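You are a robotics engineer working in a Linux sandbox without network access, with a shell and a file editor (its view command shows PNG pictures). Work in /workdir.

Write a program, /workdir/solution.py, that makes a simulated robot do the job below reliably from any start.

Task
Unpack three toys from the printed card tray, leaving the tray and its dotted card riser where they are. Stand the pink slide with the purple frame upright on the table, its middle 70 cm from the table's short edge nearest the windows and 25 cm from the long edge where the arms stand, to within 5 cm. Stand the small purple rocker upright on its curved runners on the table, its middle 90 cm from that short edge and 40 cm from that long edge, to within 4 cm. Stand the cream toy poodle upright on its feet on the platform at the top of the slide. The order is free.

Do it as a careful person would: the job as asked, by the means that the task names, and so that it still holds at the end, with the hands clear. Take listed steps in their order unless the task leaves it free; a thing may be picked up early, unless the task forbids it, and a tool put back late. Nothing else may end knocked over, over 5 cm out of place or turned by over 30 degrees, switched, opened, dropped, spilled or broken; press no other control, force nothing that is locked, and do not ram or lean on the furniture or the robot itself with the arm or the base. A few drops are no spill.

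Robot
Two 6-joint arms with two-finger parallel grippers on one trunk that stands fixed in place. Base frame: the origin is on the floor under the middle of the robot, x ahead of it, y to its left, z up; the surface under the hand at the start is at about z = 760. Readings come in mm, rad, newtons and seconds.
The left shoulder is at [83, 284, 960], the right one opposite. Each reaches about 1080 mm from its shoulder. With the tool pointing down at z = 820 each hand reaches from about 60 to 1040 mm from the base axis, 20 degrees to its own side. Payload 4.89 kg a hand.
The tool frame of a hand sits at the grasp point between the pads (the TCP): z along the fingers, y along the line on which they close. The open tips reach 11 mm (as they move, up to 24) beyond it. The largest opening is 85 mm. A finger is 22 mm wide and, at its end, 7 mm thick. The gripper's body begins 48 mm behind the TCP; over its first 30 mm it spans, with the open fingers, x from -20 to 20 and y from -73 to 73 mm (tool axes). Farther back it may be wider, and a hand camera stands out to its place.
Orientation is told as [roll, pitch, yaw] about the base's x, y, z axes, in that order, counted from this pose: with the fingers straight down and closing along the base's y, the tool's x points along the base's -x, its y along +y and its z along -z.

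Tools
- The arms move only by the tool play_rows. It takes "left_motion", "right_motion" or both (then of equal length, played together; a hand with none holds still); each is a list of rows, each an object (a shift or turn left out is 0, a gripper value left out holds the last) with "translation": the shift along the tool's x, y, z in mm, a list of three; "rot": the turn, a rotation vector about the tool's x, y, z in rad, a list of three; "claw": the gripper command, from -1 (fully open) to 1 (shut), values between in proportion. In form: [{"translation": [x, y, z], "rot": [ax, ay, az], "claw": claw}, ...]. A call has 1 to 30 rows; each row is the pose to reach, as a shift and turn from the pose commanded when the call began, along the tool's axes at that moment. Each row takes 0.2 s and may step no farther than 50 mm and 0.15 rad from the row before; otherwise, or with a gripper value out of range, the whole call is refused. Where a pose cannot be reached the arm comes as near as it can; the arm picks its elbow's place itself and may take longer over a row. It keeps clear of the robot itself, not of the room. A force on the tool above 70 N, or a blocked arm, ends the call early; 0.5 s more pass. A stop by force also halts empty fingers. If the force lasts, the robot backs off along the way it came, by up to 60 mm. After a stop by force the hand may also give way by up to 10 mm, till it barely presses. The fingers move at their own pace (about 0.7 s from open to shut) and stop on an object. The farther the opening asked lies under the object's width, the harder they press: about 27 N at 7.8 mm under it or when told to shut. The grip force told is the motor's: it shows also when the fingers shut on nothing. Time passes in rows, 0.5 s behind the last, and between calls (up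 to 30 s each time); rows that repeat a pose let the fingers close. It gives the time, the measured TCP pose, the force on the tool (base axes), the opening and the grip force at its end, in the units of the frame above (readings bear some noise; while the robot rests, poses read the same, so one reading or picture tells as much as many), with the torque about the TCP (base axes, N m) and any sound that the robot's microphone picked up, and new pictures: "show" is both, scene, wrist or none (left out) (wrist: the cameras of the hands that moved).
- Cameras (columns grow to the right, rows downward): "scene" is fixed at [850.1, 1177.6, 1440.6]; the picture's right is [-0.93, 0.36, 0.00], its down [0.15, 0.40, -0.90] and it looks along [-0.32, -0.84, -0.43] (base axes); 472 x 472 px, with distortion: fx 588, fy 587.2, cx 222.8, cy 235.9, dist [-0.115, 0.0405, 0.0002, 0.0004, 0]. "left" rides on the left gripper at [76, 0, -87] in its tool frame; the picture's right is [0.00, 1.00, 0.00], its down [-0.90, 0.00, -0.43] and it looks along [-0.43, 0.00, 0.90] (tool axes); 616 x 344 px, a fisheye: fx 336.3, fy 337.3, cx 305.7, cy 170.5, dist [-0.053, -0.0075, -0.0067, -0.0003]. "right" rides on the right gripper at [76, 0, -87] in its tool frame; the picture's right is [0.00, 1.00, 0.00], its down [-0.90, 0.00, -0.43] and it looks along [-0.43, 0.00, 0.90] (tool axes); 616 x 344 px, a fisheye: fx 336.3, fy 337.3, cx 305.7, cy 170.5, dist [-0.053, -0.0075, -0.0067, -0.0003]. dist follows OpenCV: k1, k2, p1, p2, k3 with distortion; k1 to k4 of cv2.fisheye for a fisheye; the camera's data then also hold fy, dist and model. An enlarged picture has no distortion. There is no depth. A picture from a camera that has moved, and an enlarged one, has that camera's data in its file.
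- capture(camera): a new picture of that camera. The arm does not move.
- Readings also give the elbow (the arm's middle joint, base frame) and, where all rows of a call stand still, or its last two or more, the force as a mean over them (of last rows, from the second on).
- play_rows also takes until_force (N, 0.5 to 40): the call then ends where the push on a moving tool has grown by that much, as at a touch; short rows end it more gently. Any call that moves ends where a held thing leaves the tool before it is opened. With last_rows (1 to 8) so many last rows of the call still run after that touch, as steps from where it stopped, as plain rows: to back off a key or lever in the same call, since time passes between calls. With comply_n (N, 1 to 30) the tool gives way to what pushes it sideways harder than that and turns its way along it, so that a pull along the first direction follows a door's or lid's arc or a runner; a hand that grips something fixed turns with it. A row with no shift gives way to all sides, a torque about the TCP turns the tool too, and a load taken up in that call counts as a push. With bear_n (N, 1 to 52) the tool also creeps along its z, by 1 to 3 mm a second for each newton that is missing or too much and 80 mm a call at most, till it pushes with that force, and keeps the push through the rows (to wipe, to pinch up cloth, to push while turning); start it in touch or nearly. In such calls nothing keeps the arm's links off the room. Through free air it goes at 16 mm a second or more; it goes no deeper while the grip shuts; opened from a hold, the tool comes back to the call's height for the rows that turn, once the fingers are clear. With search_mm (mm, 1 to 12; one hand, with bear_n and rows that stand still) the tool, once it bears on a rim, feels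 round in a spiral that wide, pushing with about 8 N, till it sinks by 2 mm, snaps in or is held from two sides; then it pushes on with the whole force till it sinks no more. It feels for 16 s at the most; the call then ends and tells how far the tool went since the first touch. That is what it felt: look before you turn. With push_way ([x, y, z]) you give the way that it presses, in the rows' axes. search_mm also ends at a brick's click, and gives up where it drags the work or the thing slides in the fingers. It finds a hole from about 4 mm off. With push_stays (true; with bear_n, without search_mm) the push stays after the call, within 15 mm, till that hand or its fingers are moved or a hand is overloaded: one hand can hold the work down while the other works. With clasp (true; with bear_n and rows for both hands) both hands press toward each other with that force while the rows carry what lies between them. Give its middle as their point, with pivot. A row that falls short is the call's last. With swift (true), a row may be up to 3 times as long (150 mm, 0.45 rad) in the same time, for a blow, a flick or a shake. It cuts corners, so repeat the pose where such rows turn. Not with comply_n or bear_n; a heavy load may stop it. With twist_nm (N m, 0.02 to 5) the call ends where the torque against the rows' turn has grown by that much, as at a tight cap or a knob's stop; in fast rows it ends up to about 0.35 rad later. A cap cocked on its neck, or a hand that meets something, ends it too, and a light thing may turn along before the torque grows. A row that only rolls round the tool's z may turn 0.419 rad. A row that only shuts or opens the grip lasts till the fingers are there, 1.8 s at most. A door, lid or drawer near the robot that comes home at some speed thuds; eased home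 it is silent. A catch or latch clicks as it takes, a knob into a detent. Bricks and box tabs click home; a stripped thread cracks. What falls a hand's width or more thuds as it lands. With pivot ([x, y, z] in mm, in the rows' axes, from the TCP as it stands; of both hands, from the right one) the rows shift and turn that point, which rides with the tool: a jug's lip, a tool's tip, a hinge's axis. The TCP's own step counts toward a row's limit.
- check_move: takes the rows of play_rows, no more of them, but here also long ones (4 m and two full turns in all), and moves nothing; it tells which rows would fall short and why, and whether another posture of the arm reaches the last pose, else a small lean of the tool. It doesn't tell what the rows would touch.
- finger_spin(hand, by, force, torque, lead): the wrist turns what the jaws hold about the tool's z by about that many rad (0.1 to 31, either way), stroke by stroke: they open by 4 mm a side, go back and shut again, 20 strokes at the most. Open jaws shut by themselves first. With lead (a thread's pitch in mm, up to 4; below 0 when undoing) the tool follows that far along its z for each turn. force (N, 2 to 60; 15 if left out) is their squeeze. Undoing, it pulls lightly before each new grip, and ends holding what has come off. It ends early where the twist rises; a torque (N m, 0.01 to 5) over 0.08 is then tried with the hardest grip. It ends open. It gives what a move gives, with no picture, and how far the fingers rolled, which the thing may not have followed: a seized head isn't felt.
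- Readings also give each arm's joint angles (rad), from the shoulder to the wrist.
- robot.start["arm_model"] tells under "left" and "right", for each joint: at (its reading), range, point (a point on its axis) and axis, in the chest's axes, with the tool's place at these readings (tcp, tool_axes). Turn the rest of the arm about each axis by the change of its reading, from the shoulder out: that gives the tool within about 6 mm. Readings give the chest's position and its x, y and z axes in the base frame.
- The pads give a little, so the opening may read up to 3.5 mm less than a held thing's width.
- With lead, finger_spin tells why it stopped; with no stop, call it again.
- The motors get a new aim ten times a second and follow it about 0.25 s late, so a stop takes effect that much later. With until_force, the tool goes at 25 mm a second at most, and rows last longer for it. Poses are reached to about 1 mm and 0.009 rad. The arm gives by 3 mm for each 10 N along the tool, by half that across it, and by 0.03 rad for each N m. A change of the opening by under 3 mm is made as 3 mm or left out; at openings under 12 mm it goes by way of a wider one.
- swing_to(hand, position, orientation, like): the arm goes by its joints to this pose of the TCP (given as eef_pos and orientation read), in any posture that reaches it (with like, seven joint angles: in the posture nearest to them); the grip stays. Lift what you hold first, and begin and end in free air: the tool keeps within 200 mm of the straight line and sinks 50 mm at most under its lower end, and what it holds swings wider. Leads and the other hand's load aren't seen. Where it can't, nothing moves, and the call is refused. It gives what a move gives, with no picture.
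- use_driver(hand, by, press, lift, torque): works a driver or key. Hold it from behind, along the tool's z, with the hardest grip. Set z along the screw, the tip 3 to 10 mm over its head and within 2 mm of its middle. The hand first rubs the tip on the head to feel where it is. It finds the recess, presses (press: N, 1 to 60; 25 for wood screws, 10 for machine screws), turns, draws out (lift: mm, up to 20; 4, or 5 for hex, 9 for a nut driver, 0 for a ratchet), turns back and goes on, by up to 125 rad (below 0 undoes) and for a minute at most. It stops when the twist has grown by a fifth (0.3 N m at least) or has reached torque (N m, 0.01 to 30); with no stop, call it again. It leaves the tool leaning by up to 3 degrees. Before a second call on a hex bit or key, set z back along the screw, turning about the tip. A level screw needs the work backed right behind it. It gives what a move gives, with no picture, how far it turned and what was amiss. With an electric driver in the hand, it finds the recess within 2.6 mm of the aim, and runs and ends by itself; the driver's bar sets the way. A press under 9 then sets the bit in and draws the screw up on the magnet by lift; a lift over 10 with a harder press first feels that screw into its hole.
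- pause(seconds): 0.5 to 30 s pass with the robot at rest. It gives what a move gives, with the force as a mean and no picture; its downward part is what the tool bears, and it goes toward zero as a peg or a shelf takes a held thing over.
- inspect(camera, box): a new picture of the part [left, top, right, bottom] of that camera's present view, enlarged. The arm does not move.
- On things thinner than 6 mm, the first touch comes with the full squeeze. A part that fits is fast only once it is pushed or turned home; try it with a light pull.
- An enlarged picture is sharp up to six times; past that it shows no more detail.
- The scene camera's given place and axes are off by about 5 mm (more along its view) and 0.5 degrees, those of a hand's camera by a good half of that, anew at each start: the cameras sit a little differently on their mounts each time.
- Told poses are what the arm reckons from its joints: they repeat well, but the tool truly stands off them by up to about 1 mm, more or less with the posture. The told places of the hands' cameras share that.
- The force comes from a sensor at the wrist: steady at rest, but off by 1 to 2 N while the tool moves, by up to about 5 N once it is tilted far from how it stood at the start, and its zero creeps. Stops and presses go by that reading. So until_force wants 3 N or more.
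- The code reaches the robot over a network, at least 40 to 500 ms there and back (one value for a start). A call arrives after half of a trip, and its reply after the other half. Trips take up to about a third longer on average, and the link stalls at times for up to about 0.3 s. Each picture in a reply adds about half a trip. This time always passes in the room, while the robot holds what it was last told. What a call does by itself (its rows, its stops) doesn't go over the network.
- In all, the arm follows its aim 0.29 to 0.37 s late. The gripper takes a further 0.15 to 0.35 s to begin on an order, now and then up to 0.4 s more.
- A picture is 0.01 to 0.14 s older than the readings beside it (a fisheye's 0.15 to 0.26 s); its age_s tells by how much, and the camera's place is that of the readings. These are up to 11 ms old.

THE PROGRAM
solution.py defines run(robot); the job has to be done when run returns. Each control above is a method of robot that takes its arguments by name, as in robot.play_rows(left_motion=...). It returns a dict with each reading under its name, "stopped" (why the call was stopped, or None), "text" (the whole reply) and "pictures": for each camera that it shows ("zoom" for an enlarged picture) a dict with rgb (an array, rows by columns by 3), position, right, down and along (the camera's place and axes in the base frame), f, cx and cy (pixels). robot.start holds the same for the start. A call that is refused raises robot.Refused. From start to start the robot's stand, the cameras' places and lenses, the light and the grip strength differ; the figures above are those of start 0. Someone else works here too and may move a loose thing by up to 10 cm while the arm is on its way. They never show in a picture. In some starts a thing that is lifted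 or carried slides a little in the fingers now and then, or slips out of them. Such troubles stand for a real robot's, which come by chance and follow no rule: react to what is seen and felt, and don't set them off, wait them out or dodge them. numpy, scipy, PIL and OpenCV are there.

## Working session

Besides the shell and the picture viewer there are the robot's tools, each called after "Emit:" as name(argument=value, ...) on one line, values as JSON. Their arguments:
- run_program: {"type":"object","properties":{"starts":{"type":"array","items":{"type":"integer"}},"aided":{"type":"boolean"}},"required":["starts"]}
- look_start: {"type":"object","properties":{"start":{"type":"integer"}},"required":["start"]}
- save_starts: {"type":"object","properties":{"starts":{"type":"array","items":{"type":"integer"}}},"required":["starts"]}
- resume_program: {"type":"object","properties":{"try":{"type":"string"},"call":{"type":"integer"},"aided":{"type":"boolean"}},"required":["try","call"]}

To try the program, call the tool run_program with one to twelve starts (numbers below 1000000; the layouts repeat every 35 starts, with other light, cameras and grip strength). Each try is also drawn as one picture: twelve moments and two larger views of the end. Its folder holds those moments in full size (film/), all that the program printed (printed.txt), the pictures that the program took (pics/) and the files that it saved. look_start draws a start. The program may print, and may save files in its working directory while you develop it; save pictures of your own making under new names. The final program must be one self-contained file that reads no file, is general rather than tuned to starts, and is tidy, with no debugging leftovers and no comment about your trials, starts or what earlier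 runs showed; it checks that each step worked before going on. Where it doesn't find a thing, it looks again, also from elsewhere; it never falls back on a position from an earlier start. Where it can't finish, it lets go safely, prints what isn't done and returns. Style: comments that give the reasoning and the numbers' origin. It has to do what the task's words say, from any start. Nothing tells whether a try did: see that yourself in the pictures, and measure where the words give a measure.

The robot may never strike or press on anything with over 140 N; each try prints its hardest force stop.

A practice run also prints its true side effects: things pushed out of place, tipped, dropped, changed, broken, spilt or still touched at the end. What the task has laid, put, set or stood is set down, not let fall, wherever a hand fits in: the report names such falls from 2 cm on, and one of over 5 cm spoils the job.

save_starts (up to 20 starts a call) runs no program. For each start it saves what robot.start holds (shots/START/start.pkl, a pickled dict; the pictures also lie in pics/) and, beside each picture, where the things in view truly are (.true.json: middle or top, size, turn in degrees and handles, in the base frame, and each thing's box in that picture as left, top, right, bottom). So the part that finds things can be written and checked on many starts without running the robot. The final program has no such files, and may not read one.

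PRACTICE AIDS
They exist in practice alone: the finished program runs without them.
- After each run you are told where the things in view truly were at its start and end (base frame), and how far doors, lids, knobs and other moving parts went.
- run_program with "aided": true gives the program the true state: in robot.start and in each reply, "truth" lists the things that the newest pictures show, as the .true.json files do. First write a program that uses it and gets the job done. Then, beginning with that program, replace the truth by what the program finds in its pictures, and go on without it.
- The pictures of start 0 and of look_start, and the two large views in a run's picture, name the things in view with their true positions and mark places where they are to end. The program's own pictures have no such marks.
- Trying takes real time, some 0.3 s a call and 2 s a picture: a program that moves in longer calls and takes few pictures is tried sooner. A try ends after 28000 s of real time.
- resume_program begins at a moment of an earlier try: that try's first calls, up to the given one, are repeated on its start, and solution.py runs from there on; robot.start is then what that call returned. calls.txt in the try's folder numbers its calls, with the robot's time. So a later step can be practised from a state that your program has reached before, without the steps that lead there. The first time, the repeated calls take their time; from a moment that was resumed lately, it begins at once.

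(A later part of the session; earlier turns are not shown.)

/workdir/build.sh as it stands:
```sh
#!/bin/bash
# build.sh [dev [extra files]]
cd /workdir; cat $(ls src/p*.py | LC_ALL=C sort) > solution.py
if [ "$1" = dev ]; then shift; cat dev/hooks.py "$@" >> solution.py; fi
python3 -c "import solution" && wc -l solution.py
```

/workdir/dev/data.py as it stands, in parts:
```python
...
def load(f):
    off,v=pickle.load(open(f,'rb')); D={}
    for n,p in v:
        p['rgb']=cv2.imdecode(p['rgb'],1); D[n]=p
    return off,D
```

```bash
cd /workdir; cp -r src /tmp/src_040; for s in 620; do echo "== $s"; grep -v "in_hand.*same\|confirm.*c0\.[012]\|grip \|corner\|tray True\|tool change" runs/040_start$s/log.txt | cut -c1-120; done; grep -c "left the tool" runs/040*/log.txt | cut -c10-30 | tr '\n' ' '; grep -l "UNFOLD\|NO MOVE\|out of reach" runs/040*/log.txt
```

```text
== 620
  52.3  identify @0 slide 4 c0.15 [438  99 794] y72 t89
  52.3  identify @1 rocker 4 c0.14 [310  70 810] y72 t90
  52.3  identify @2 poodle 4 c0.09 [328 137 811] y100 t0
  90.5  identify @3 slide 3 c0.13 [437  99 794] y72 t89
 106.6 PICK slide site 0 w65.0 y [10.  0.  0.] z [ 0.  9. -5.] x [-0.  5.  9.] c0.0 True
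 115.3   replan [ 535 -285  792] y20 t89
 119.4   in_hand @8 CHANGED w 61.6 [ 592 -157  853] y45 t84
 119.4   replan [ 535 -285  792] y20 t89
 133.5 SET slide True [ 534 -284  793] y20 t90
 156.2  identify @10 slide 3 c0.34 [ 532 -280  792] y17 t90
 172.4 PICK slide site 0 w65.0 y [10.  0.  0.] z [ 0.  9. -5.] x [-0.  5.  9.] c0.0 True
 175.0   in_hand @12 CHANGED w 65.5 [ 538 -298  834] y17 t127
 175.0   replan [ 455 -285  792] y40 t89
 183.3    #103 stop: stopped in row 7 (right hand): the held thing left the tool; F [0.4, -0.7, 0.7] at [515.3, -257.5, 
 183.3 SET slide False [ 455 -285  836] y40 t90
 205.5  identify @15 slide 3 c0.44 [ 478 -283  792] y32 t90
 221.0 PICK slide site 0 w65.0 y [10.  0.  0.] z [ 0.  9. -5.] x [-0.  5.  9.] c0.0 True
 239.6 SET slide True [ 546 -255  835] y-60 t0
 264.7  identify @22 slide 3 c0.19 [ 548 -253  829] y-61 t0
 292.2  identify @23 rocker 3 c0.11 [310  70 810] y72 t90
 303.3 PICK rocker site 0 w25.3 y [ 0.  0. 10.] z [ 0. 10.  0.] x [-10.   0.   0.] c0.0 True
 319.8 SET rocker True [655 -45 778] y40 t89
 352.8  identify @29 rocker 3 c0.12 [654 -46 778] y39 t89
 369.1 PICK rocker site 1 w42.4 y [10.  0.  0.] z [ 0.  8. -6.] x [-0.  6.  8.] c0.7 True
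 385.0 SET rocker True [695 -55 782] y60 t0
 412.6  identify @36 rocker 3 c0.12 [692 -54 782] y61 t0
 439.7  identify @37 poodle 3 c0.14 [328 137 811] y99 t0
 455.0 PICK poodle site 0 w46.0 y [10.  0.  0.] z [  0.  -0. -10.] x [ 0. 10. -0.] c0.4 True
 462.8    #255 stop: stopped in row 13 (right hand): the held thing left the tool F [0.8, -0.1, 0.2] at [574.4, -84.1, 8
 492.0  identify @39 poodle 3 c0.28 NONE at [574.3 -84.  780. ]
 531.3  identify @40 poodle 3 c0.10 [ 346 -190  771] y22 t95
 556.3  identify @41 slide 3 c0.19 [ 546 -255  829] y-59 t0
 565.8  confirm @42 poodle c0.53 [ 346 -191  771] y24 t95
 571.4 PICK poodle site 1 w45.7 y [-10.   2.   0.] z [-2. -8. -6.] x [-1. -6.  8.] c3.7 True
 572.8    #313 stop: stopped in row 3 (right hand): the held thing left the tool; F [1.0, 0.0, -1.6] at [351.9, -203.6, 
 573.8   replan [ 695 -245  779] y20 t0
 593.3 SET poodle True [ 695 -245  771] y20 t0
 628.7  identify @43 poodle 3 c0.64 [ 716 -261  771] y31 t95
 658.3  identify @44 slide 3 c0.18 [ 559 -252  829] y-67 t0
 685.4  identify @45 rocker 3 c0.13 [692 -54 782] y61 t0
 685.4    check: fall short: row 1, 2, 3, 4, 5, 6, 7, 8, 9, 10, 11, 12, 13 (row 1: joint 6 at its end (1 is at the shoul
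 699.0 PICK poodle site 1 w47.2 y [-8.  1. -6.] z [ -2. -10.   1.] x [-6.  2.  8.] c1.3 True
 708.0 SET poodle True [ 735 -245  771] y8 t95
 742.3  identify @47 poodle 3 c0.09 [ 735 -246  771] y6 t95
 755.2 PICK poodle site 1 w45.7 y [-10.   2.   0.] z [-2. -9. -4.] x [-1. -4.  9.] c3.6 True
 769.8 SET poodle True [ 735 -245  779] y0 t0
 803.2  identify @49 poodle 3 c0.15 [ 735 -246  779] y4 t0
 824.9 PICK poodle site 0 w46.0 y [10.  0.  0.] z [  0.  -0. -10.] x [ 0. 10. -0.] c0.4 True
 845.6 SET poodle True [ 582 -307  866] y-67 t0
 869.2  identify @52 poodle 3 c0.09 [ 582 -308  866] y-68 t0
 892.2  identify @53 slide 3 c0.19 [ 558 -251  829] y-67 t0
 919.3  identify @54 rocker 3 c0.12 [692 -54 782] y61 t0
 947.5  identify @55 poodle 3 c0.09 [ 582 -308  866] y-69 t0
 947.5 end cpu 51
start611/log.txt:0 start612/log.txt:0 start613/log.txt:0 start614/log.txt:0 start615/log.txt:0 start616/log.txt:0 start617/log.txt:0 start618/log.txt:0 start619/log.txt:0 start620/log.txt:3 start621/log.txt:0 start622/log.txt:0 
```

```bash
cd /workdir && awk '$1>=555 && $1<=660' runs/040_start620/log.txt | cut -c1-200; ls runs/040_start620/film | tr '\n' ' '; python3 - <<'EOF'
import pickle, numpy as np
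np.set_printoptions(precision=2, suppress=True)
r = pickle.load(open('runs/040_start620/rec.pkl', 'rb'))
for k, v in enumerate(r['views']):
    if 540 < v['clock'] < 660: print(k, v['clock'], v['tool'][0].round(), v['tool'][1][:, 2], v['width'])
EOF
awk '$2>=565 && $2<=610' runs/040_start620/calls.txt | tr '\n' ';'
```

```text
 556.3  identify @41 slide 3 c0.19 [ 546 -255  829] y-59 t0
 565.8  confirm @42 poodle c0.53 [ 346 -191  771] y24 t95
 571.4   grip 0 -> 44.8 34.0 z 785.2
 571.4 PICK poodle site 1 w45.7 y [-10.   2.   0.] z [-2. -8. -6.] x [-1. -6.  8.] c3.7 True
 572.8    #313 stop: stopped in row 3 (right hand): the held thing left the tool; F [1.0, 0.0, -1.6] at [351.9, -203.6, 811.0]
 573.8   grip 0 -> 18.8 33.9 z 810.9
 573.8   replan [ 695 -245  779] y20 t0
 593.3    #322 stop: stopped in row 6 (right hand): the force on the tool changed F [2.7, -2.6, 2.6] at [692.9, -229.2, 784.1]
 593.3 SET poodle True [ 695 -245  771] y20 t0
 595.1   grip 58.681284554910036 -> 58.5 0.1 z 784.2
 628.7  identify @43 poodle 3 c0.64 [ 716 -261  771] y31 t95
 658.3  identify @44 slide 3 c0.18 [ 559 -252  829] y-67 t0
00_0s.png 01_35s.png 02_72s.png 03_107s.png 04_156s.png 05_219s.png 06_308s.png 07_432s.png 08_599s.png 09_703s.png 10_825s.png 11_948s.png 69 543.9 [ 551. -185. 1040.] [-0.01 -0.   -1.  ] 85.1
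70 550.0 [ 479. -250. 1040.] [ 0.  0. -1.] 85.1
71 556.3 [ 544. -321. 1040.] [ 0.  0. -1.] 85.1
72 565.8 [ 366. -236.  820.] [-0.28  0.64 -0.71] 59.1
73 612.9 [ 699. -177.  982.] [ 0. -0. -1.] 85.1
74 622.7 [ 627. -241.  982.] [ 0.   -0.01 -1.  ] 85.1
75 628.7 [ 692. -312.  982.] [-0.  0. -1.] 85.1
76 646.0 [ 549. -187. 1040.] [ 0.  0. -1.] 85.1
77 652.2 [ 478. -251. 1040.] [ 0. -0. -1.] 85.1
78 658.3 [ 542. -322. 1039.] [-0.01  0.   -1.  ] 85.1
309 565.8 s play_rows;310 566.0 s inspect;311 569.2 s play_rows;312 571.4 s play_rows;313 572.8 s play_rows;314 573.8 s play_rows;315 574.0 s check_move;316 576.2 s play_rows;317 578.5 s play_rows;318 580.7 s play_rows;319 582.9 s play_rows;320 585.1 s play_rows;321 591.2 s play_rows;322 593.3 s play_rows;323 595.1 s play_rows;324 597.1 s play_rows;325 599.3 s play_rows;326 599.6 s check_move;327 600.9 s play_rows;328 606.9 s play_rows;
```

```bash
cd /workdir && python3 - <<'EOF'
from PIL import Image
a = Image.open('runs/040_start620/film/08_599s.png').convert('RGB'); b = Image.open('runs/040_start620/film/07_432s.png').convert('RGB')
print(a.size)
w, h = a.size
im = Image.new('RGB', (2 * 600, 600))
for k, p in enumerate((b, a)): im.paste(p.crop((0, int(h * .3), int(w * .6), int(h * .9))).resize((600, 600), Image.LANCZOS), (600 * k, 0))
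im.save('/tmp/m.png')
EOF
cat src/p6*.py | sed -n '/def relief/,/^    def [a-z_]*(/p' | head -40; grep -n "def gripper_points" -B22 -A22 src/p*.py | cut -d- -f3- | head -70
```

```text
(640, 400)
    def relief(self, without=None, extra=NO_BALLS):
        parts = [self.covers(without), self.clutter, extra]
        if TRAY in self.poses:
            parts.append(moved(self.poses[TRAY], TRAY_FLOOR))
        if RISER in self.poses:
            parts.append(RISER.at(self.poses[RISER]) - [0, 0, 4, 0])
        return Relief(np.vstack(parts))

    def in_tray(self, points, margin=0):
    pair = [((-11, w, tip - 6), (11, w + 7, tip)),                 # the thin end of a finger
            ((-11, w, tip - 38), (11, w + 13, tip - 6)),           # the rest of the pad
            ((-14, w, tip - 52), (14, w + 33, tip - 36)),          # knuckle
            ((-20, min(w, 30), -60), (20, max(w + 31, 60), tip - 46))]    # links
    boxes = pair + [((a[0], -b[1], a[2]), (b[0], -a[1], b[2])) for a, b in pair]
    boxes += [((-20, -66, -100), (20, 66, -48)),                   # palm
              ((-38, -40, -190), (38, 40, -78)),                   # body and flange
              ((38, -22, -118), (97, 22, -78)),                    # camera on its bracket
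              ((-57, -21, -122), (-33, 21, -80))]                  # plug box opposite
    low, high = np.array(boxes, float).transpose(1, 0, 2)
    return (low + high) / 2, (high - low) / 2


def fingertip(width):
    """The fingers swing on links: their tips stand 11 mm beyond the TCP when open, 24 when shut."""
    return np.interp(width, [0, 30, 50, 65, 85], [24, 24, 22, 19, 11])


CORNERS = np.array(list(itertools.product((-1, 1), repeat=3)))


@functools.lru_cache
src/p2.py:118:def gripper_points(width):
    """Points over the gripper's surface, close enough that no wall of the relief fits between."""
    points = []
    for middle, half in zip(*gripper_boxes(width)):
        grid = np.stack(np.meshgrid(*(np.linspace(-1, 1, int(h / 3.5) + 2) for h in half)), axis=-1).reshape(-1, 3)
        points.append(middle + half * grid[np.abs(grid).max(axis=1) == 1])
    return np.vstack(points)
```

View /tmp/m.png

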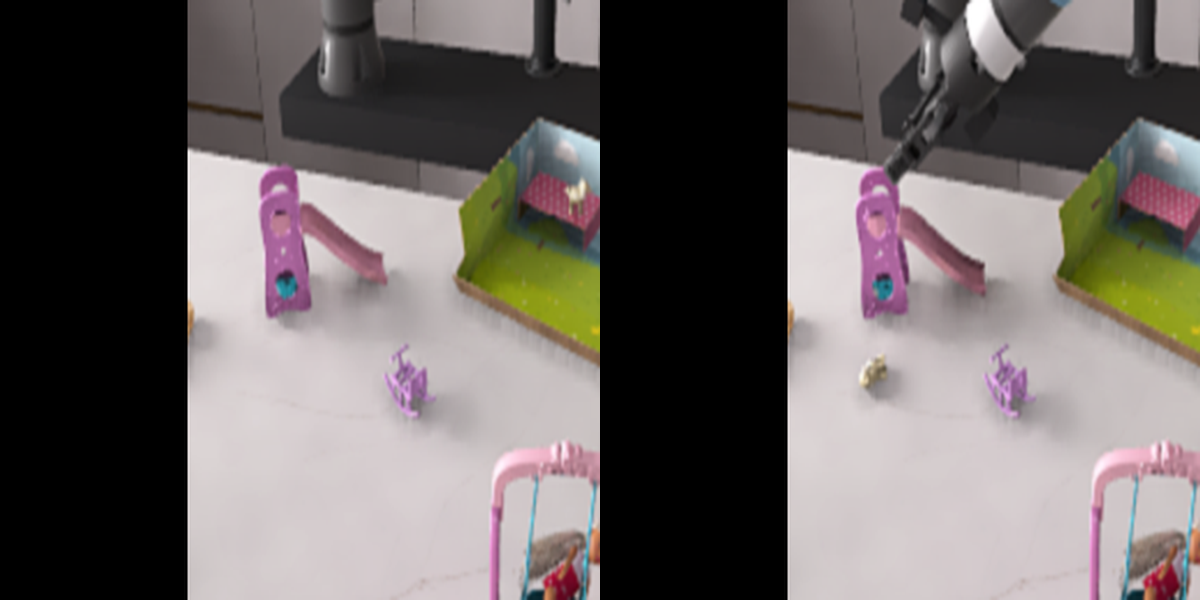

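```bash
cd /workdir && ./build.sh && cp solution.py /tmp/solution_clean_041.py; awk 'length>120' solution.py; grep -n -i "DEV\b\|pickle\|open(\|truth\|trial\|TODO\|debug\|practice\|earlier\|\bstarts\b\|\bruns\b" solution.py; grep -n "print(" solution.py; sed -n 1,32p solution.py; python3 -m pyflakes solution.py 2>&1 | head
```

```text
1648 solution.py
145:    """x runs from the chute's foot to the ladder; two pierced plates carry the platform."""
164:    """x runs from the handlebar to the backrest; the runners are arcs of 53 mm radius."""
175:    """x runs from the tail to the nose."""
186:    x runs along the tray, y from the low front flap to the back wall, z = 0 is the table."""
605:    starts = []
607:        if all(np.trace(R.T @ other) < 2.7 for other in starts):          # over 30 degrees apart
608:            starts.append(R)
609:            if len(starts) == 24:
612:    fits = [refine(silhouettes, (centre - R @ thing.blob, R), scales, every=every) for R in starts]
1380:            print('The left arm did not get fully out of the way.')
1646:            print('Stopped:', repr(trouble))
1648:    print('Not in place: ' + ', '.join(undone) if undone else 'All three toys stand where they should.')
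"""Unpack the slide, the rocker and the poodle from the card tray and stand them in their places.

The right arm does the whole job with its hand camera.  It finds the table's corner, the tray and
the riser, then takes each toy in turn through the same loop:

  look   fit a model of the toy to its colours in three close views, whatever way up it lies;
  plan   choose a hold that leaves the hand room both where the toy is and where it is to stand,
         by way of a rest on the open table if no single hold serves both;
  move   look again just before gripping, watch the toy in the fingers, lower it till it is felt
         to stand, and let go.

A toy counts as done only when it is seen in place with the hand clear, so one that someone has
moved, or that has slipped, simply goes through the loop again.
"""
import functools
import itertools
from collections import Counter, namedtuple

import cv2
import numpy as np
from scipy.optimize import least_squares
from scipy.spatial.distance import cdist
from scipy.spatial.transform import Rotation

# Units are mm, rad and N.  A pose is a pair (origin, 3x3 matrix whose columns are the axes).
TABLE_Z = 760.0                    # from the robot's description
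X, Y, UP = np.eye(3)
NO_BALLS = np.zeros((0, 4))


# ---------------------------------------------------------------- geometry
python3.13: No module named pyflakes
```

Emit:
run_program(starts=[700,701,702,703,704,705,706,707,708,709,710,711])

```text
start 700: the program ran to its end; ended at 451 s after 259 calls; force stops 0; side effects: none; picture: runs/041_start700/film.png
truly, at the start (base frame, mm): toy rocker middle [260.0, 120.0, 809.0], turned 72.0 degrees; marble table centre top [680.0, 110.0, 760.0], turned 90.0 degrees; toy slide middle [388.0, 148.0, 794.0], turned 72.0 degrees; marble table window end top [600.0, -430.0, 760.0], turned 90.0 degrees; toy poodle middle [278.0, 186.0, 811.0], turned -80.0 degrees; slide platform top [390.0, 211.0, 794.0], turned 72.0 degrees; tray side flap middle [450.0, 500.0, 792.0], turned to 41.0 degrees (shut 0.0, open 85.0); cut plastic tie middle [429.0, 374.0, 765.0], turned 90.0 degrees; tray front tab middle [573.0, 452.0, 774.0], turned to 38.0 degrees (shut 0.0, open 85.0); cut plastic tie middle [418.0, 347.0, 765.0], turned 90.0 degrees; cut plastic tie middle [423.0, 409.0, 765.0], turned 90.0 degrees; cut plastic tie middle [443.0, 440.0, 765.0], turned 90.0 degrees; tray front flap middle [513.0, 219.0, 771.0], turned to 14.0 degrees (shut 0.0, open 85.0); tray corner tab middle [314.0, 524.0, 817.0], turned to 30.0 degrees (shut 0.0, open 85.0); cut plastic tie middle [349.0, 420.0, 765.0], turned 90.0 degrees; printed card tray middle [377.0, 253.0, 808.0], turned 72.0 degrees
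truly, at the end (base frame, mm): toy rocker middle [642.0, 2.0, 783.0], turned 30.0 degrees; marble table centre top [680.0, 110.0, 760.0], turned 90.0 degrees; toy slide middle [492.0, -201.0, 829.0], turned 45.0 degrees; marble table window end top [600.0, -430.0, 760.0], turned 90.0 degrees; toy poodle middle [535.0, -157.0, 865.0], turned -136.0 degrees; slide platform top [535.0, -158.0, 847.0], turned 45.0 degrees; blue dress doll head middle [623.0, -400.0, 774.0], turned to 0.9 degrees (shut 0.0, open 50.0); blue dress doll left arm middle [659.0, -384.0, 769.0], turned to -18.9 degrees (shut 0.0, open 170.0); blue dress doll left hair lock middle [643.0, -386.0, 762.0], turned to 0.0 degrees (shut 0.0, open 80.0); blue dress doll left hair lock end middle [663.0, -380.0, 763.0], turned to -0.0 degrees (shut 0.0, open 130.0); blue dress doll left leg middle [697.0, -392.0, 784.0], turned to 37.0 degrees (shut 0.0, open 90.0); blue dress doll middle [660.0, -400.0, 773.0], turned 90.0 degrees; blue dress doll right leg middle [696.0, -408.0, 785.0], turned to 39.0 degrees (shut 0.0, open 90.0); blue dress doll right arm middle [659.0, -416.0, 769.0], turned to -18.7 degrees (shut 0.0, open 170.0); blue dress doll right hair lock middle [643.0, -420.0, 762.0], turned to -0.0 degrees (shut 0.0, open 80.0); blue dress doll right hair lock end middle [665.0, -434.0, 763.0], turned to 0.0 degrees (shut 0.0, open 130.0)
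truly, parts that move: tray side flap turns from 0 (shut) to 85 (open) degrees: 41 at the start, 41 to 41.1 on the way, 41.1 at the end; tray front tab turns from 0 (shut) to 85 (open) degrees: 38 at the start, 38 to 38 on the way, 38 at the end; tray front flap turns from 0 (shut) to 85 (open) degrees: 14 at the start, 14 to 14 on the way, 14 at the end; tray corner tab turns from 0 (shut) to 85 (open) degrees: 30 at the start, 30 to 30 on the way, 30 at the end; blue dress doll head turns from 0 (shut) to 50 (open) degrees: 0.9 at the start, 0.9 to 0.9 on the way, 0.9 at the end; surface spray bottle trigger turns from 0 (shut) to 20 (open) degrees: -0 at the start, -0 to -0 on the way, -0 at the end; blue dress doll right leg turns from 0 (shut) to 90 (open) degrees: 39 at the start, 39 to 39 on the way, 39 at the end; blue dress doll right hair lock end turns from 0 (shut) to 130 (open) degrees: 0 at the start, 0 to 0 on the way, 0 at the end
All three toys stand where they should.

start 701: the program ran to its end; ended at 645 s after 356 calls; force stops 1, the hardest at 70 N; side effects: none; picture: runs/041_start701/film.png
truly, at the start (base frame, mm): toy rocker middle [260.0, 70.0, 809.0], turned 72.0 degrees; marble table centre top [680.0, 60.0, 760.0], turned 90.0 degrees; toy slide middle [388.0, 98.0, 794.0], turned 72.0 degrees; marble table window end top [600.0, -480.0, 760.0], turned 90.0 degrees; toy poodle middle [278.0, 136.0, 811.0], turned -80.0 degrees; slide platform top [390.0, 161.0, 794.0], turned 72.0 degrees; blue dress doll left leg middle [697.0, -442.0, 784.0], turned to 37.0 degrees (shut 0.0, open 90.0); blue dress doll left arm middle [659.0, -434.0, 769.0], turned to -18.9 degrees (shut 0.0, open 170.0); blue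 dress doll head middle [623.0, -450.0, 774.0], turned to 0.9 degrees (shut 0.0, open 50.0); blue dress doll left hair lock end middle [663.0, -430.0, 763.0], turned to -0.0 degrees (shut 0.0, open 130.0); blue dress doll left hair lock middle [643.0, -436.0, 762.0], turned to 0.0 degrees (shut 0.0, open 80.0); blue dress doll middle [660.0, -450.0, 773.0], turned 90.0 degrees; blue dress doll right leg middle [696.0, -458.0, 785.0], turned to 39.0 degrees (shut 0.0, open 90.0); blue dress doll right arm middle [659.0, -466.0, 769.0], turned to -18.7 degrees (shut 0.0, open 170.0); cut plastic tie middle [511.0, 321.0, 765.0], turned 90.0 degrees; tray front flap middle [513.0, 169.0, 771.0], turned to 14.0 degrees (shut 0.0, open 85.0)
truly, at the end (base frame, mm): toy rocker middle [649.0, -53.0, 783.0], turned 46.0 degrees; marble table centre top [680.0, 60.0, 760.0], turned 90.0 degrees; toy slide middle [502.0, -260.0, 829.0], turned 59.0 degrees; marble table window end top [600.0, -480.0, 760.0], turned 90.0 degrees; toy poodle middle [533.0, -208.0, 865.0], turned -123.0 degrees; slide platform top [534.0, -208.0, 847.0], turned 59.0 degrees; blue dress doll head middle [623.0, -450.0, 774.0], turned to 0.9 degrees (shut 0.0, open 50.0); blue dress doll left arm middle [659.0, -434.0, 769.0], turned to -18.9 degrees (shut 0.0, open 170.0); blue dress doll left hair lock middle [643.0, -436.0, 762.0], turned to 0.0 degrees (shut 0.0, open 80.0); blue dress doll left hair lock end middle [663.0, -430.0, 763.0], turned to -0.0 degrees (shut 0.0, open 130.0); blue dress doll left leg middle [697.0, -442.0, 784.0], turned to 37.0 degrees (shut 0.0, open 90.0); blue dress doll middle [660.0, -450.0, 773.0], turned 90.0 degrees; blue dress doll right leg middle [696.0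, -458.0, 785.0], turned to 39.0 degrees (shut 0.0, open 90.0); blue dress doll right arm middle [659.0, -466.0, 769.0], turned to -18.7 degrees (shut 0.0, open 170.0); blue dress doll right hair lock middle [643.0, -470.0, 762.0], turned to -0.0 degrees (shut 0.0, open 80.0); blue dress doll right hair lock end middle [665.0, -484.0, 763.0], turned to 0.0 degrees (shut 0.0, open 130.0)
truly, parts that move: blue dress doll left leg turns from 0 (shut) to 90 (open) degrees: 37 at the start, 37 to 37 on the way, 37 at the end; blue dress doll left arm turns from 0 (shut) to 170 (open) degrees: -18.9 at the start, -18.9 to -18.9 on the way, -18.9 at the end; blue dress doll head turns from 0 (shut) to 50 (open) degrees: 0.9 at the start, 0.9 to 0.9 on the way, 0.9 at the end; blue dress doll left hair lock end turns from 0 (shut) to 130 (open) degrees: -0 at the start, -0 to -0 on the way, -0 at the end; blue dress doll left hair lock turns from 0 (shut) to 80 (open) degrees: 0 at the start, 0 to 0 on the way, 0 at the end; blue dress doll right leg turns from 0 (shut) to 90 (open) degrees: 39 at the start, 39 to 39 on the way, 39 at the end; blue dress doll right arm turns from 0 (shut) to 170 (open) degrees: -18.7 at the start, -18.7 to -18.7 on the way, -18.7 at the end; tray front flap turns from 0 (shut) to 85 (open) degrees: 14 at the start, 14 to 14 on the way, 14 at the end
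All three toys stand where they should.

start 702: the program ran to its end; ended at 477 s after 284 calls; force stops 0; side effects: none; picture: runs/041_start702/film.png
truly, at the start (base frame, mm): toy rocker middle [310.0, 70.0, 809.0], turned 72.0 degrees; marble table centre top [730.0, 60.0, 760.0], turned 90.0 degrees; toy slide middle [438.0, 98.0, 794.0], turned 72.0 degrees; marble table window end top [650.0, -480.0, 760.0], turned 90.0 degrees; toy poodle middle [328.0, 136.0, 811.0], turned -80.0 degrees; slide platform top [440.0, 161.0, 794.0], turned 72.0 degrees; tray side flap middle [500.0, 450.0, 792.0], turned to 41.0 degrees (shut 0.0, open 85.0); cut plastic tie middle [479.0, 324.0, 765.0], turned 90.0 degrees; cut plastic tie middle [473.0, 359.0, 765.0], turned 90.0 degrees; cut plastic tie middle [493.0, 390.0, 765.0], turned 90.0 degrees; cut plastic tie middle [468.0, 297.0, 765.0], turned 90.0 degrees; tray front tab middle [623.0, 402.0, 774.0], turned to 38.0 degrees (shut 0.0, open 85.0); cut plastic tie middle [399.0, 370.0, 765.0], turned 90.0 degrees; tray corner tab middle [364.0, 474.0, 817.0], turned to 30.0 degrees (shut 0.0, open 85.0); tray front flap middle [563.0, 169.0, 771.0], turned to 14.0 degrees (shut 0.0, open 85.0); printed card tray middle [427.0, 203.0, 808.0], turned 72.0 degrees
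truly, at the end (base frame, mm): toy rocker middle [694.0, -52.0, 783.0], turned 61.0 degrees; marble table centre top [730.0, 60.0, 760.0], turned 90.0 degrees; toy slide middle [543.0, -246.0, 829.0], turned -48.0 degrees; marble table window end top [650.0, -480.0, 760.0], turned 90.0 degrees; toy poodle middle [582.0, -293.0, 865.0], turned -32.0 degrees; slide platform top [583.0, -291.0, 847.0], turned -48.0 degrees; blue dress doll head middle [673.0, -450.0, 774.0], turned to 0.9 degrees (shut 0.0, open 50.0); blue dress doll left arm middle [709.0, -434.0, 769.0], turned to -18.9 degrees (shut 0.0, open 170.0); blue dress doll left hair lock middle [693.0, -436.0, 762.0], turned to 0.0 degrees (shut 0.0, open 80.0); blue dress doll middle [710.0, -450.0, 773.0], turned 90.0 degrees; blue dress doll left leg middle [747.0, -442.0, 784.0], turned to 37.0 degrees (shut 0.0, open 90.0); blue dress doll left hair lock end middle [713.0, -430.0, 763.0], turned to -0.0 degrees (shut 0.0, open 130.0); blue dress doll right leg middle [746.0, -458.0, 785.0], turned to 39.0 degrees (shut 0.0, open 90.0); blue dress doll right arm middle [709.0, -466.0, 769.0], turned to -18.7 degrees (shut 0.0, open 170.0); blue dress doll right hair lock middle [693.0, -470.0, 762.0], turned to -0.0 degrees (shut 0.0, open 80.0); blue dress doll right hair lock end middle [715.0, -484.0, 763.0], turned to 0.0 degrees (shut 0.0, open 130.0)
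truly, parts that move: tray side flap turns from 0 (shut) to 85 (open) degrees: 41 at the start, 41 to 41.1 on the way, 41.1 at the end; tray front tab turns from 0 (shut) to 85 (open) degrees: 38 at the start, 38 to 38 on the way, 38 at the end; tray corner tab turns from 0 (shut) to 85 (open) degrees: 30 at the start, 30 to 30 on the way, 30 at the end; tray front flap turns from 0 (shut) to 85 (open) degrees: 14 at the start, 14 to 14 on the way, 14 at the end; blue dress doll head turns from 0 (shut) to 50 (open) degrees: 0.9 at the start, 0.9 to 0.9 on the way, 0.9 at the end; blue dress doll right leg turns from 0 (shut) to 90 (open) degrees: 39 at the start, 39 to 39 on the way, 39 at the end; blue dress doll right hair lock end turns from 0 (shut) to 130 (open) degrees: 0 at the start, 0 to 0 on the way, 0 at the end; blue dress doll right arm turns from 0 (shut) to 170 (open) degrees: -18.7 at the start, -18.7 to -18.7 on the way, -18.7 at the end
All three toys stand where they should.

start 703: the program ran to its end; ended at 554 s after 299 calls; force stops 0; side effects: none; picture: runs/041_start703/film.png
truly, at the start (base frame, mm): toy rocker middle [360.0, 120.0, 809.0], turned 72.0 degrees; marble table centre top [780.0, 110.0, 760.0], turned 90.0 degrees; toy slide middle [488.0, 148.0, 794.0], turned 72.0 degrees; marble table window end top [700.0, -430.0, 760.0], turned 90.0 degrees; toy poodle middle [378.0, 186.0, 811.0], turned -80.0 degrees; slide platform top [490.0, 211.0, 794.0], turned 72.0 degrees; tray corner tab middle [414.0, 524.0, 817.0], turned to 30.0 degrees (shut 0.0, open 85.0); cut plastic tie middle [518.0, 347.0, 765.0], turned 90.0 degrees; cut plastic tie middle [529.0, 374.0, 765.0], turned 90.0 degrees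; cut plastic tie middle [449.0, 420.0, 765.0], turned 90.0 degrees; printed card tray middle [477.0, 253.0, 808.0], turned 72.0 degrees; cut plastic tie middle [523.0, 409.0, 765.0], turned 90.0 degrees; tray side flap middle [550.0, 500.0, 792.0], turned to 41.0 degrees (shut 0.0, open 85.0); cut plastic tie middle [543.0, 440.0, 765.0], turned 90.0 degrees; tray front flap middle [613.0, 219.0, 771.0], turned to 14.0 degrees (shut 0.0, open 85.0); dotted card riser middle [356.0, 153.0, 777.0], turned 72.0 degrees
truly, at the end (base frame, mm): toy rocker middle [743.0, 7.0, 783.0], turned 31.0 degrees; marble table centre top [780.0, 110.0, 760.0], turned 90.0 degrees; toy slide middle [593.0, -197.0, 829.0], turned 45.0 degrees; marble table window end top [700.0, -430.0, 760.0], turned 90.0 degrees; toy poodle middle [636.0, -154.0, 865.0], turned -136.0 degrees; slide platform top [636.0, -154.0, 847.0], turned 45.0 degrees; blue dress doll head middle [723.0, -400.0, 774.0], turned to 0.9 degrees (shut 0.0, open 50.0); blue dress doll left arm middle [759.0, -384.0, 769.0], turned to -18.9 degrees (shut 0.0, open 170.0); blue dress doll left hair lock middle [743.0, -386.0, 762.0], turned to 0.0 degrees (shut 0.0, open 80.0); blue dress doll left hair lock end middle [763.0, -380.0, 763.0], turned to -0.0 degrees (shut 0.0, open 130.0); blue dress doll left leg middle [797.0, -392.0, 784.0], turned to 37.0 degrees (shut 0.0, open 90.0); blue dress doll middle [760.0, -400.0, 773.0], turned 90.0 degrees; blue dress doll right leg middle [796.0, -408.0, 785.0], turned to 39.0 degrees (shut 0.0, open 90.0); blue dress doll right arm middle [759.0, -416.0, 769.0], turned to -18.7 degrees (shut 0.0, open 170.0); blue dress doll right hair lock middle [743.0, -420.0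, 762.0], turned to -0.0 degrees (shut 0.0, open 80.0); blue dress doll right hair lock end middle [765.0, -434.0, 763.0], turned to 0.0 degrees (shut 0.0, open 130.0)
truly, parts that move: tray corner tab turns from 0 (shut) to 85 (open) degrees: 30 at the start, 30 to 30 on the way, 30 at the end; tray side flap turns from 0 (shut) to 85 (open) degrees: 41 at the start, 41 to 41.1 on the way, 41.1 at the end; tray front flap turns from 0 (shut) to 85 (open) degrees: 14 at the start, 14 to 14 on the way, 14 at the end; blue dress doll head turns from 0 (shut) to 50 (open) degrees: 0.9 at the start, 0.9 to 0.9 on the way, 0.9 at the end; blue dress doll right hair lock end turns from 0 (shut) to 130 (open) degrees: 0 at the start, 0 to 0 on the way, 0 at the end; blue dress doll right hair lock turns from 0 (shut) to 80 (open) degrees: -0 at the start, -0 to -0 on the way, -0 at the end; blue dress doll right arm turns from 0 (shut) to 170 (open) degrees: -18.7 at the start, -18.7 to -18.7 on the way, -18.7 at the end; blue dress doll right leg turns from 0 (shut) to 90 (open) degrees: 39 at the start, 39 to 39 on the way, 39 at the end
All three toys stand where they should.

start 704: the program ran to its end; ended at 463 s after 260 calls; force stops 0; side effects: none; picture: runs/041_start704/film.png
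truly, at the start (base frame, mm): toy rocker middle [310.0, 120.0, 809.0], turned 72.0 degrees; marble table centre top [730.0, 110.0, 760.0], turned 90.0 degrees; toy slide middle [438.0, 148.0, 794.0], turned 72.0 degrees; marble table window end top [650.0, -430.0, 760.0], turned 90.0 degrees; toy poodle middle [328.0, 186.0, 811.0], turned -80.0 degrees; slide platform top [440.0, 211.0, 794.0], turned 72.0 degrees; tray front flap middle [563.0, 219.0, 771.0], turned to 14.0 degrees (shut 0.0, open 85.0); tray front tab middle [623.0, 452.0, 774.0], turned to 38.0 degrees (shut 0.0, open 85.0); cut plastic tie middle [479.0, 374.0, 765.0], turned 90.0 degrees; cut plastic tie middle [468.0, 347.0, 765.0], turned 90.0 degrees; tray side flap middle [500.0, 500.0, 792.0], turned to 41.0 degrees (shut 0.0, open 85.0); cut plastic tie middle [473.0, 409.0, 765.0], turned 90.0 degrees; cut plastic tie middle [493.0, 440.0, 765.0], turned 90.0 degrees; big doll head middle [796.0, 372.0, 775.0], turned to -0.0 degrees (shut 0.0, open 50.0); printed card tray middle [427.0, 253.0, 808.0], turned 72.0 degrees; cut plastic tie middle [399.0, 420.0, 765.0], turned 90.0 degrees
truly, at the end (base frame, mm): toy rocker middle [698.0, 0.0, 783.0], turned 15.0 degrees; marble table centre top [730.0, 110.0, 760.0], turned 90.0 degrees; toy slide middle [547.0, -203.0, 829.0], turned 45.0 degrees; marble table window end top [650.0, -430.0, 760.0], turned 90.0 degrees; toy poodle middle [589.0, -160.0, 865.0], turned -135.0 degrees; slide platform top [589.0, -160.0, 847.0], turned 45.0 degrees; blue dress doll head middle [673.0, -400.0, 774.0], turned to 0.9 degrees (shut 0.0, open 50.0); blue dress doll left arm middle [709.0, -384.0, 769.0], turned to -18.9 degrees (shut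 0.0, open 170.0); blue dress doll left hair lock middle [693.0, -386.0, 762.0], turned to 0.0 degrees (shut 0.0, open 80.0); blue dress doll left hair lock end middle [713.0, -380.0, 763.0], turned to -0.0 degrees (shut 0.0, open 130.0); blue dress doll left leg middle [747.0, -392.0, 784.0], turned to 37.0 degrees (shut 0.0, open 90.0); blue dress doll middle [710.0, -400.0, 773.0], turned 90.0 degrees; blue dress doll right leg middle [746.0, -408.0, 785.0], turned to 39.0 degrees (shut 0.0, open 90.0); blue dress doll right arm middle [709.0, -416.0, 769.0], turned to -18.7 degrees (shut 0.0, open 170.0); blue dress doll right hair lock middle [693.0, -420.0, 762.0], turned to -0.0 degrees (shut 0.0, open 80.0); blue dress doll right hair lock end middle [715.0, -434.0, 763.0], turned to 0.0 degrees (shut 0.0, open 130.0)
truly, parts that move: tray front flap turns from 0 (shut) to 85 (open) degrees: 14 at the start, 14 to 14 on the way, 14 at the end; tray front tab turns from 0 (shut) to 85 (open) degrees: 38 at the start, 38 to 38 on the way, 38 at the end; tray side flap turns from 0 (shut) to 85 (open) degrees: 41 at the start, 41 to 41.1 on the way, 41.1 at the end; big doll head turns from 0 (shut) to 50 (open) degrees: -0 at the start, -0 to -0 on the way, -0 at the end; tray corner tab turns from 0 (shut) to 85 (open) degrees: 30 at the start, 30 to 30 on the way, 30 at the end; surface spray bottle trigger turns from 0 (shut) to 20 (open) degrees: -0 at the start, -0 to -0 on the way, -0 at the end; blue dress doll right hair lock end turns from 0 (shut) to 130 (open) degrees: 0 at the start, 0 to 0 on the way, 0 at the end; blue dress doll head turns from 0 (shut) to 50 (open) degrees: 0.9 at the start, 0.9 to 0.9 on the way, 0.9 at the end
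All three toys stand where they should.

start 705: the program ran to its end; ended at 587 s after 295 calls; force stops 0; side effects: none; picture: runs/041_start705/film.png
truly, at the start (base frame, mm): toy rocker middle [260.0, 120.0, 809.0], turned 72.0 degrees; marble table centre top [680.0, 110.0, 760.0], turned 90.0 degrees; toy slide middle [388.0, 148.0, 794.0], turned 72.0 degrees; marble table window end top [600.0, -430.0, 760.0], turned 90.0 degrees; toy poodle middle [278.0, 186.0, 811.0], turned -80.0 degrees; slide platform top [390.0, 211.0, 794.0], turned 72.0 degrees; tray front tab middle [573.0, 452.0, 774.0], turned to 38.0 degrees (shut 0.0, open 85.0); tray side flap middle [450.0, 500.0, 792.0], turned to 41.0 degrees (shut 0.0, open 85.0); big doll head middle [746.0, 372.0, 775.0], turned to -0.0 degrees (shut 0.0, open 50.0); cut plastic tie middle [443.0, 440.0, 765.0], turned 90.0 degrees; big doll left arm middle [814.0, 420.0, 773.0], turned to -2.0 degrees (shut 0.0, open 170.0); red dress doll head middle [873.0, 270.0, 870.0], turned to 0.3 degrees (shut 0.0, open 50.0); cut plastic tie middle [423.0, 409.0, 765.0], turned 90.0 degrees; big doll middle [817.0, 393.0, 775.0], turned 103.0 degrees; cut plastic tie middle [429.0, 374.0, 765.0], turned 90.0 degrees; big doll right arm middle [827.0, 367.0, 772.0], turned to -4.0 degrees (shut 0.0, open 170.0)
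truly, at the end (base frame, mm): toy rocker middle [654.0, 4.0, 783.0], turned 61.0 degrees; marble table centre top [680.0, 110.0, 760.0], turned 90.0 degrees; toy slide middle [502.0, -197.0, 829.0], turned 45.0 degrees; marble table window end top [600.0, -430.0, 760.0], turned 90.0 degrees; toy poodle middle [544.0, -153.0, 865.0], turned -127.0 degrees; slide platform top [545.0, -154.0, 847.0], turned 45.0 degrees; blue dress doll head middle [623.0, -400.0, 774.0], turned to 0.9 degrees (shut 0.0, open 50.0); blue dress doll left arm middle [659.0, -384.0, 769.0], turned to -18.9 degrees (shut 0.0, open 170.0); blue dress doll left hair lock middle [643.0, -386.0, 762.0], turned to 0.0 degrees (shut 0.0, open 80.0); blue dress doll left hair lock end middle [663.0, -380.0, 763.0], turned to -0.0 degrees (shut 0.0, open 130.0); blue dress doll left leg middle [697.0, -392.0, 784.0], turned to 37.0 degrees (shut 0.0, open 90.0); blue dress doll middle [660.0, -400.0, 773.0], turned 90.0 degrees; blue dress doll right leg middle [696.0, -408.0, 785.0], turned to 39.0 degrees (shut 0.0, open 90.0); blue dress doll right arm middle [659.0, -416.0, 769.0], turned to -18.7 degrees (shut 0.0, open 170.0); blue dress doll right hair lock middle [643.0, -420.0, 762.0], turned to -0.0 degrees (shut 0.0, open 80.0); blue dress doll right hair lock end middle [665.0, -434.0, 763.0], turned to 0.0 degrees (shut 0.0, open 130.0)
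truly, parts that move: tray front tab turns from 0 (shut) to 85 (open) degrees: 38 at the start, 38 to 38 on the way, 38 at the end; tray side flap turns from 0 (shut) to 85 (open) degrees: 41 at the start, 41 to 41.1 on the way, 41.1 at the end; big doll head turns from 0 (shut) to 50 (open) degrees: -0 at the start, -0 to -0 on the way, -0 at the end; big doll left arm turns from 0 (shut) to 170 (open) degrees: -2 at the start, -2 to -2 on the way, -2 at the end; red dress doll head turns from 0 (shut) to 50 (open) degrees: 0.3 at the start, 0.3 to 0.3 on the way, 0.3 at the end; big doll right arm turns from 0 (shut) to 170 (open) degrees: -4 at the start, -4 to -4 on the way, -4 at the end; tray front flap turns from 0 (shut) to 85 (open) degrees: 14 at the start, 14 to 14 on the way, 14 at the end; tray corner tab turns from 0 (shut) to 85 (open) degrees: 30 at the start, 30 to 30 on the way, 30 at the end
All three toys stand where they should.

start 706: the program ran to its end; ended at 464 s after 259 calls; force stops 0; side effects: none; picture: runs/041_start706/film.png
truly, at the start (base frame, mm): toy rocker middle [260.0, 70.0, 809.0], turned 72.0 degrees; marble table centre top [680.0, 60.0, 760.0], turned 90.0 degrees; toy slide middle [388.0, 98.0, 794.0], turned 72.0 degrees; marble table window end top [600.0, -480.0, 760.0], turned 90.0 degrees; toy poodle middle [278.0, 136.0, 811.0], turned -80.0 degrees; slide platform top [390.0, 161.0, 794.0], turned 72.0 degrees; tray front tab middle [573.0, 402.0, 774.0], turned to 38.0 degrees (shut 0.0, open 85.0); big doll head middle [746.0, 322.0, 775.0], turned to -0.0 degrees (shut 0.0, open 50.0); cut plastic tie middle [511.0, 321.0, 765.0], turned 90.0 degrees; red dress doll head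 middle [873.0, 220.0, 870.0], turned to 0.3 degrees (shut 0.0, open 50.0); tray side flap middle [450.0, 450.0, 792.0], turned to 41.0 degrees (shut 0.0, open 85.0); big doll left arm middle [814.0, 370.0, 773.0], turned to -2.0 degrees (shut 0.0, open 170.0); big doll middle [817.0, 343.0, 775.0], turned 103.0 degrees; big doll right arm middle [827.0, 317.0, 772.0], turned to -4.0 degrees (shut 0.0, open 170.0); cut plastic tie middle [443.0, 390.0, 765.0], turned 90.0 degrees; red dress doll left arm middle [896.0, 224.0, 849.0], turned to 44.2 degrees (shut 0.0, open 170.0)
truly, at the end (base frame, mm): toy rocker middle [643.0, -52.0, 783.0], turned 60.0 degrees; marble table centre top [680.0, 60.0, 760.0], turned 90.0 degrees; toy slide middle [493.0, -256.0, 829.0], turned 46.0 degrees; marble table window end top [600.0, -480.0, 760.0], turned 90.0 degrees; toy poodle middle [536.0, -211.0, 865.0], turned -135.0 degrees; slide platform top [535.0, -213.0, 847.0], turned 46.0 degrees; blue dress doll head middle [623.0, -450.0, 774.0], turned to 0.9 degrees (shut 0.0, open 50.0); blue dress doll left arm middle [659.0, -434.0, 769.0], turned to -18.9 degrees (shut 0.0, open 170.0); blue dress doll left hair lock middle [643.0, -436.0, 762.0], turned to 0.0 degrees (shut 0.0, open 80.0); blue dress doll left hair lock end middle [663.0, -430.0, 763.0], turned to -0.0 degrees (shut 0.0, open 130.0); blue dress doll left leg middle [697.0, -442.0, 784.0], turned to 37.0 degrees (shut 0.0, open 90.0); blue dress doll middle [660.0, -450.0, 773.0], turned 90.0 degrees; blue dress doll right leg middle [696.0, -458.0, 785.0], turned to 39.0 degrees (shut 0.0, open 90.0); blue dress doll right arm middle [659.0, -466.0, 769.0], turned to -18.7 degrees (shut 0.0,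 open 170.0); blue dress doll right hair lock middle [643.0, -470.0, 762.0], turned to -0.0 degrees (shut 0.0, open 80.0); blue dress doll right hair lock end middle [665.0, -484.0, 763.0], turned to 0.0 degrees (shut 0.0, open 130.0)
truly, parts that move: tray front tab turns from 0 (shut) to 85 (open) degrees: 38 at the start, 38 to 38 on the way, 38 at the end; big doll head turns from 0 (shut) to 50 (open) degrees: -0 at the start, -0 to -0 on the way, -0 at the end; red dress doll head turns from 0 (shut) to 50 (open) degrees: 0.3 at the start, 0.3 to 0.3 on the way, 0.3 at the end; tray side flap turns from 0 (shut) to 85 (open) degrees: 41 at the start, 41 to 41 on the way, 41 at the end; big doll left arm turns from 0 (shut) to 170 (open) degrees: -2 at the start, -2 to -2 on the way, -2 at the end; big doll right arm turns from 0 (shut) to 170 (open) degrees: -4 at the start, -4 to -4 on the way, -4 at the end; red dress doll left arm turns from 0 (shut) to 170 (open) degrees: 44.2 at the start, 44.2 to 44.2 on the way, 44.2 at the end; blue dress doll head turns from 0 (shut) to 50 (open) degrees: 0.9 at the start, 0.9 to 0.9 on the way, 0.9 at the end
All three toys stand where they should.

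start 707: the program ran to its end; ended at 501 s after 258 calls; force stops 0; side effects: none; picture: runs/041_start707/film.png
truly, at the start (base frame, mm): toy rocker middle [310.0, 70.0, 809.0], turned 72.0 degrees; marble table centre top [730.0, 60.0, 760.0], turned 90.0 degrees; toy slide middle [438.0, 98.0, 794.0], turned 72.0 degrees; marble table window end top [650.0, -480.0, 760.0], turned 90.0 degrees; toy poodle middle [328.0, 136.0, 811.0], turned -80.0 degrees; slide platform top [440.0, 161.0, 794.0], turned 72.0 degrees; tray front tab middle [623.0, 402.0, 774.0], turned to 38.0 degrees (shut 0.0, open 85.0); tray side flap middle [500.0, 450.0, 792.0], turned to 41.0 degrees (shut 0.0, open 85.0); cut plastic tie middle [493.0, 390.0, 765.0], turned 90.0 degrees; cut plastic tie middle [473.0, 359.0, 765.0], turned 90.0 degrees; cut plastic tie middle [479.0, 324.0, 765.0], turned 90.0 degrees; cut plastic tie middle [468.0, 297.0, 765.0], turned 90.0 degrees; tray front flap middle [563.0, 169.0, 771.0], turned to 14.0 degrees (shut 0.0, open 85.0); big doll head middle [796.0, 322.0, 775.0], turned to -0.0 degrees (shut 0.0, open 50.0); cut plastic tie middle [399.0, 370.0, 765.0], turned 90.0 degrees; tray corner tab middle [364.0, 474.0, 817.0], turned to 30.0 degrees (shut 0.0, open 85.0)
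truly, at the end (base frame, mm): toy rocker middle [697.0, -44.0, 783.0], turned 60.0 degrees; marble table centre top [730.0, 60.0, 760.0], turned 90.0 degrees; toy slide middle [547.0, -248.0, 829.0], turned 45.0 degrees; marble table window end top [650.0, -480.0, 760.0], turned 90.0 degrees; toy poodle middle [590.0, -206.0, 865.0], turned -135.0 degrees; slide platform top [590.0, -205.0, 847.0], turned 45.0 degrees; blue dress doll head middle [673.0, -450.0, 774.0], turned to 0.9 degrees (shut 0.0, open 50.0); blue dress doll left arm middle [709.0, -434.0, 769.0], turned to -18.9 degrees (shut 0.0, open 170.0); blue dress doll left hair lock middle [693.0, -436.0, 762.0], turned to 0.0 degrees (shut 0.0, open 80.0); blue dress doll left hair lock end middle [713.0, -430.0, 763.0], turned to -0.0 degrees (shut 0.0, open 130.0); blue dress doll left leg middle [747.0, -442.0, 784.0], turned to 37.0 degrees (shut 0.0, open 90.0); blue dress doll middle [710.0, -450.0, 773.0], turned 90.0 degrees; blue dress doll right leg middle [746.0, -458.0, 785.0], turned to 39.0 degrees (shut 0.0, open 90.0); blue dress doll right arm middle [709.0, -466.0, 769.0], turned to -18.7 degrees (shut 0.0, open 170.0); blue dress doll right hair lock middle [693.0, -470.0, 762.0], turned to -0.0 degrees (shut 0.0, open 80.0); blue dress doll right hair lock end middle [715.0, -484.0, 763.0], turned to 0.0 degrees (shut 0.0, open 130.0)
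truly, parts that move: tray front tab turns from 0 (shut) to 85 (open) degrees: 38 at the start, 38 to 38 on the way, 38 at the end; tray side flap turns from 0 (shut) to 85 (open) degrees: 41 at the start, 41 to 41.1 on the way, 41.1 at the end; tray front flap turns from 0 (shut) to 85 (open) degrees: 14 at the start, 14 to 14 on the way, 14 at the end; big doll head turns from 0 (shut) to 50 (open) degrees: -0 at the start, -0 to -0 on the way, -0 at the end; tray corner tab turns from 0 (shut) to 85 (open) degrees: 30 at the start, 30 to 30 on the way, 30 at the end; blue dress doll left arm turns from 0 (shut) to 170 (open) degrees: -18.9 at the start, -18.9 to -18.9 on the way, -18.9 at the end; blue dress doll head turns from 0 (shut) to 50 (open) degrees: 0.9 at the start, 0.9 to 0.9 on the way, 0.9 at the end; blue dress doll left hair lock turns from 0 (shut) to 80 (open) degrees: 0 at the start, 0 to 0 on the way, 0 at the end
All three toys stand where they should.

start 708: the program ran to its end; ended at 510 s after 260 calls; force stops 0; side effects: none; picture: runs/041_start708/film.png
truly, at the start (base frame, mm): toy rocker middle [360.0, 120.0, 809.0], turned 72.0 degrees; marble table centre top [780.0, 110.0, 760.0], turned 90.0 degrees; toy slide middle [488.0, 148.0, 794.0], turned 72.0 degrees; marble table window end top [700.0, -430.0, 760.0], turned 90.0 degrees; toy poodle middle [378.0, 186.0, 811.0], turned -80.0 degrees; slide platform top [490.0, 211.0, 794.0], turned 72.0 degrees; printed card tray middle [477.0, 253.0, 808.0], turned 72.0 degrees; cut plastic tie middle [518.0, 347.0, 765.0], turned 90.0 degrees; tray front flap middle [613.0, 219.0, 771.0], turned to 14.0 degrees (shut 0.0, open 85.0); cut plastic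 tie middle [529.0, 374.0, 765.0], turned 90.0 degrees; cut plastic tie middle [523.0, 409.0, 765.0], turned 90.0 degrees; cut plastic tie middle [543.0, 440.0, 765.0], turned 90.0 degrees; cut plastic tie middle [449.0, 420.0, 765.0], turned 90.0 degrees; tray side flap middle [550.0, 500.0, 792.0], turned to 41.0 degrees (shut 0.0, open 85.0); dotted card riser middle [356.0, 153.0, 777.0], turned 72.0 degrees; tray front tab middle [673.0, 452.0, 774.0], turned to 38.0 degrees (shut 0.0, open 85.0)
truly, at the end (base frame, mm): toy rocker middle [746.0, -3.0, 783.0], turned 30.0 degrees; marble table centre top [780.0, 110.0, 760.0], turned 90.0 degrees; toy slide middle [587.0, -200.0, 829.0], turned -47.0 degrees; marble table window end top [700.0, -430.0, 760.0], turned 90.0 degrees; toy poodle middle [628.0, -245.0, 865.0], turned -30.0 degrees; slide platform top [628.0, -244.0, 847.0], turned -47.0 degrees; blue dress doll head middle [723.0, -400.0, 774.0], turned to 0.9 degrees (shut 0.0, open 50.0); blue dress doll left arm middle [759.0, -384.0, 769.0], turned to -18.9 degrees (shut 0.0, open 170.0); blue dress doll left hair lock middle [743.0, -386.0, 762.0], turned to 0.0 degrees (shut 0.0, open 80.0); blue dress doll middle [760.0, -400.0, 773.0], turned 90.0 degrees; blue dress doll left leg middle [797.0, -392.0, 784.0], turned to 37.0 degrees (shut 0.0, open 90.0); blue dress doll left hair lock end middle [763.0, -380.0, 763.0], turned to -0.0 degrees (shut 0.0, open 130.0); blue dress doll right arm middle [759.0, -416.0, 769.0], turned to -18.7 degrees (shut 0.0, open 170.0); blue dress doll right leg middle [796.0, -408.0, 785.0], turned to 39.0 degrees (shut 0.0, open 90.0); blue dress doll right hair lock middle [743.0, -420.0, 762.0], turned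 to -0.0 degrees (shut 0.0, open 80.0); blue dress doll right hair lock end middle [765.0, -434.0, 763.0], turned to 0.0 degrees (shut 0.0, open 130.0)
truly, parts that move: tray front flap turns from 0 (shut) to 85 (open) degrees: 14 at the start, 14 to 14 on the way, 14 at the end; tray side flap turns from 0 (shut) to 85 (open) degrees: 41 at the start, 41 to 41.1 on the way, 41.1 at the end; tray front tab turns from 0 (shut) to 85 (open) degrees: 38 at the start, 38 to 38 on the way, 38 at the end; blue dress doll head turns from 0 (shut) to 50 (open) degrees: 0.9 at the start, 0.9 to 0.9 on the way, 0.9 at the end; blue dress doll left hair lock turns from 0 (shut) to 80 (open) degrees: 0 at the start, 0 to 0 on the way, 0 at the end; blue dress doll left arm turns from 0 (shut) to 170 (open) degrees: -18.9 at the start, -18.9 to -18.9 on the way, -18.9 at the end; blue dress doll left hair lock end turns from 0 (shut) to 130 (open) degrees: -0 at the start, -0 to -0 on the way, -0 at the end; blue dress doll left leg turns from 0 (shut) to 90 (open) degrees: 37 at the start, 37 to 37 on the way, 37 at the end
All three toys stand where they should.

start 709: the program ran to its end; ended at 655 s after 363 calls; force stops 0; side effects: none; picture: runs/041_start709/film.png
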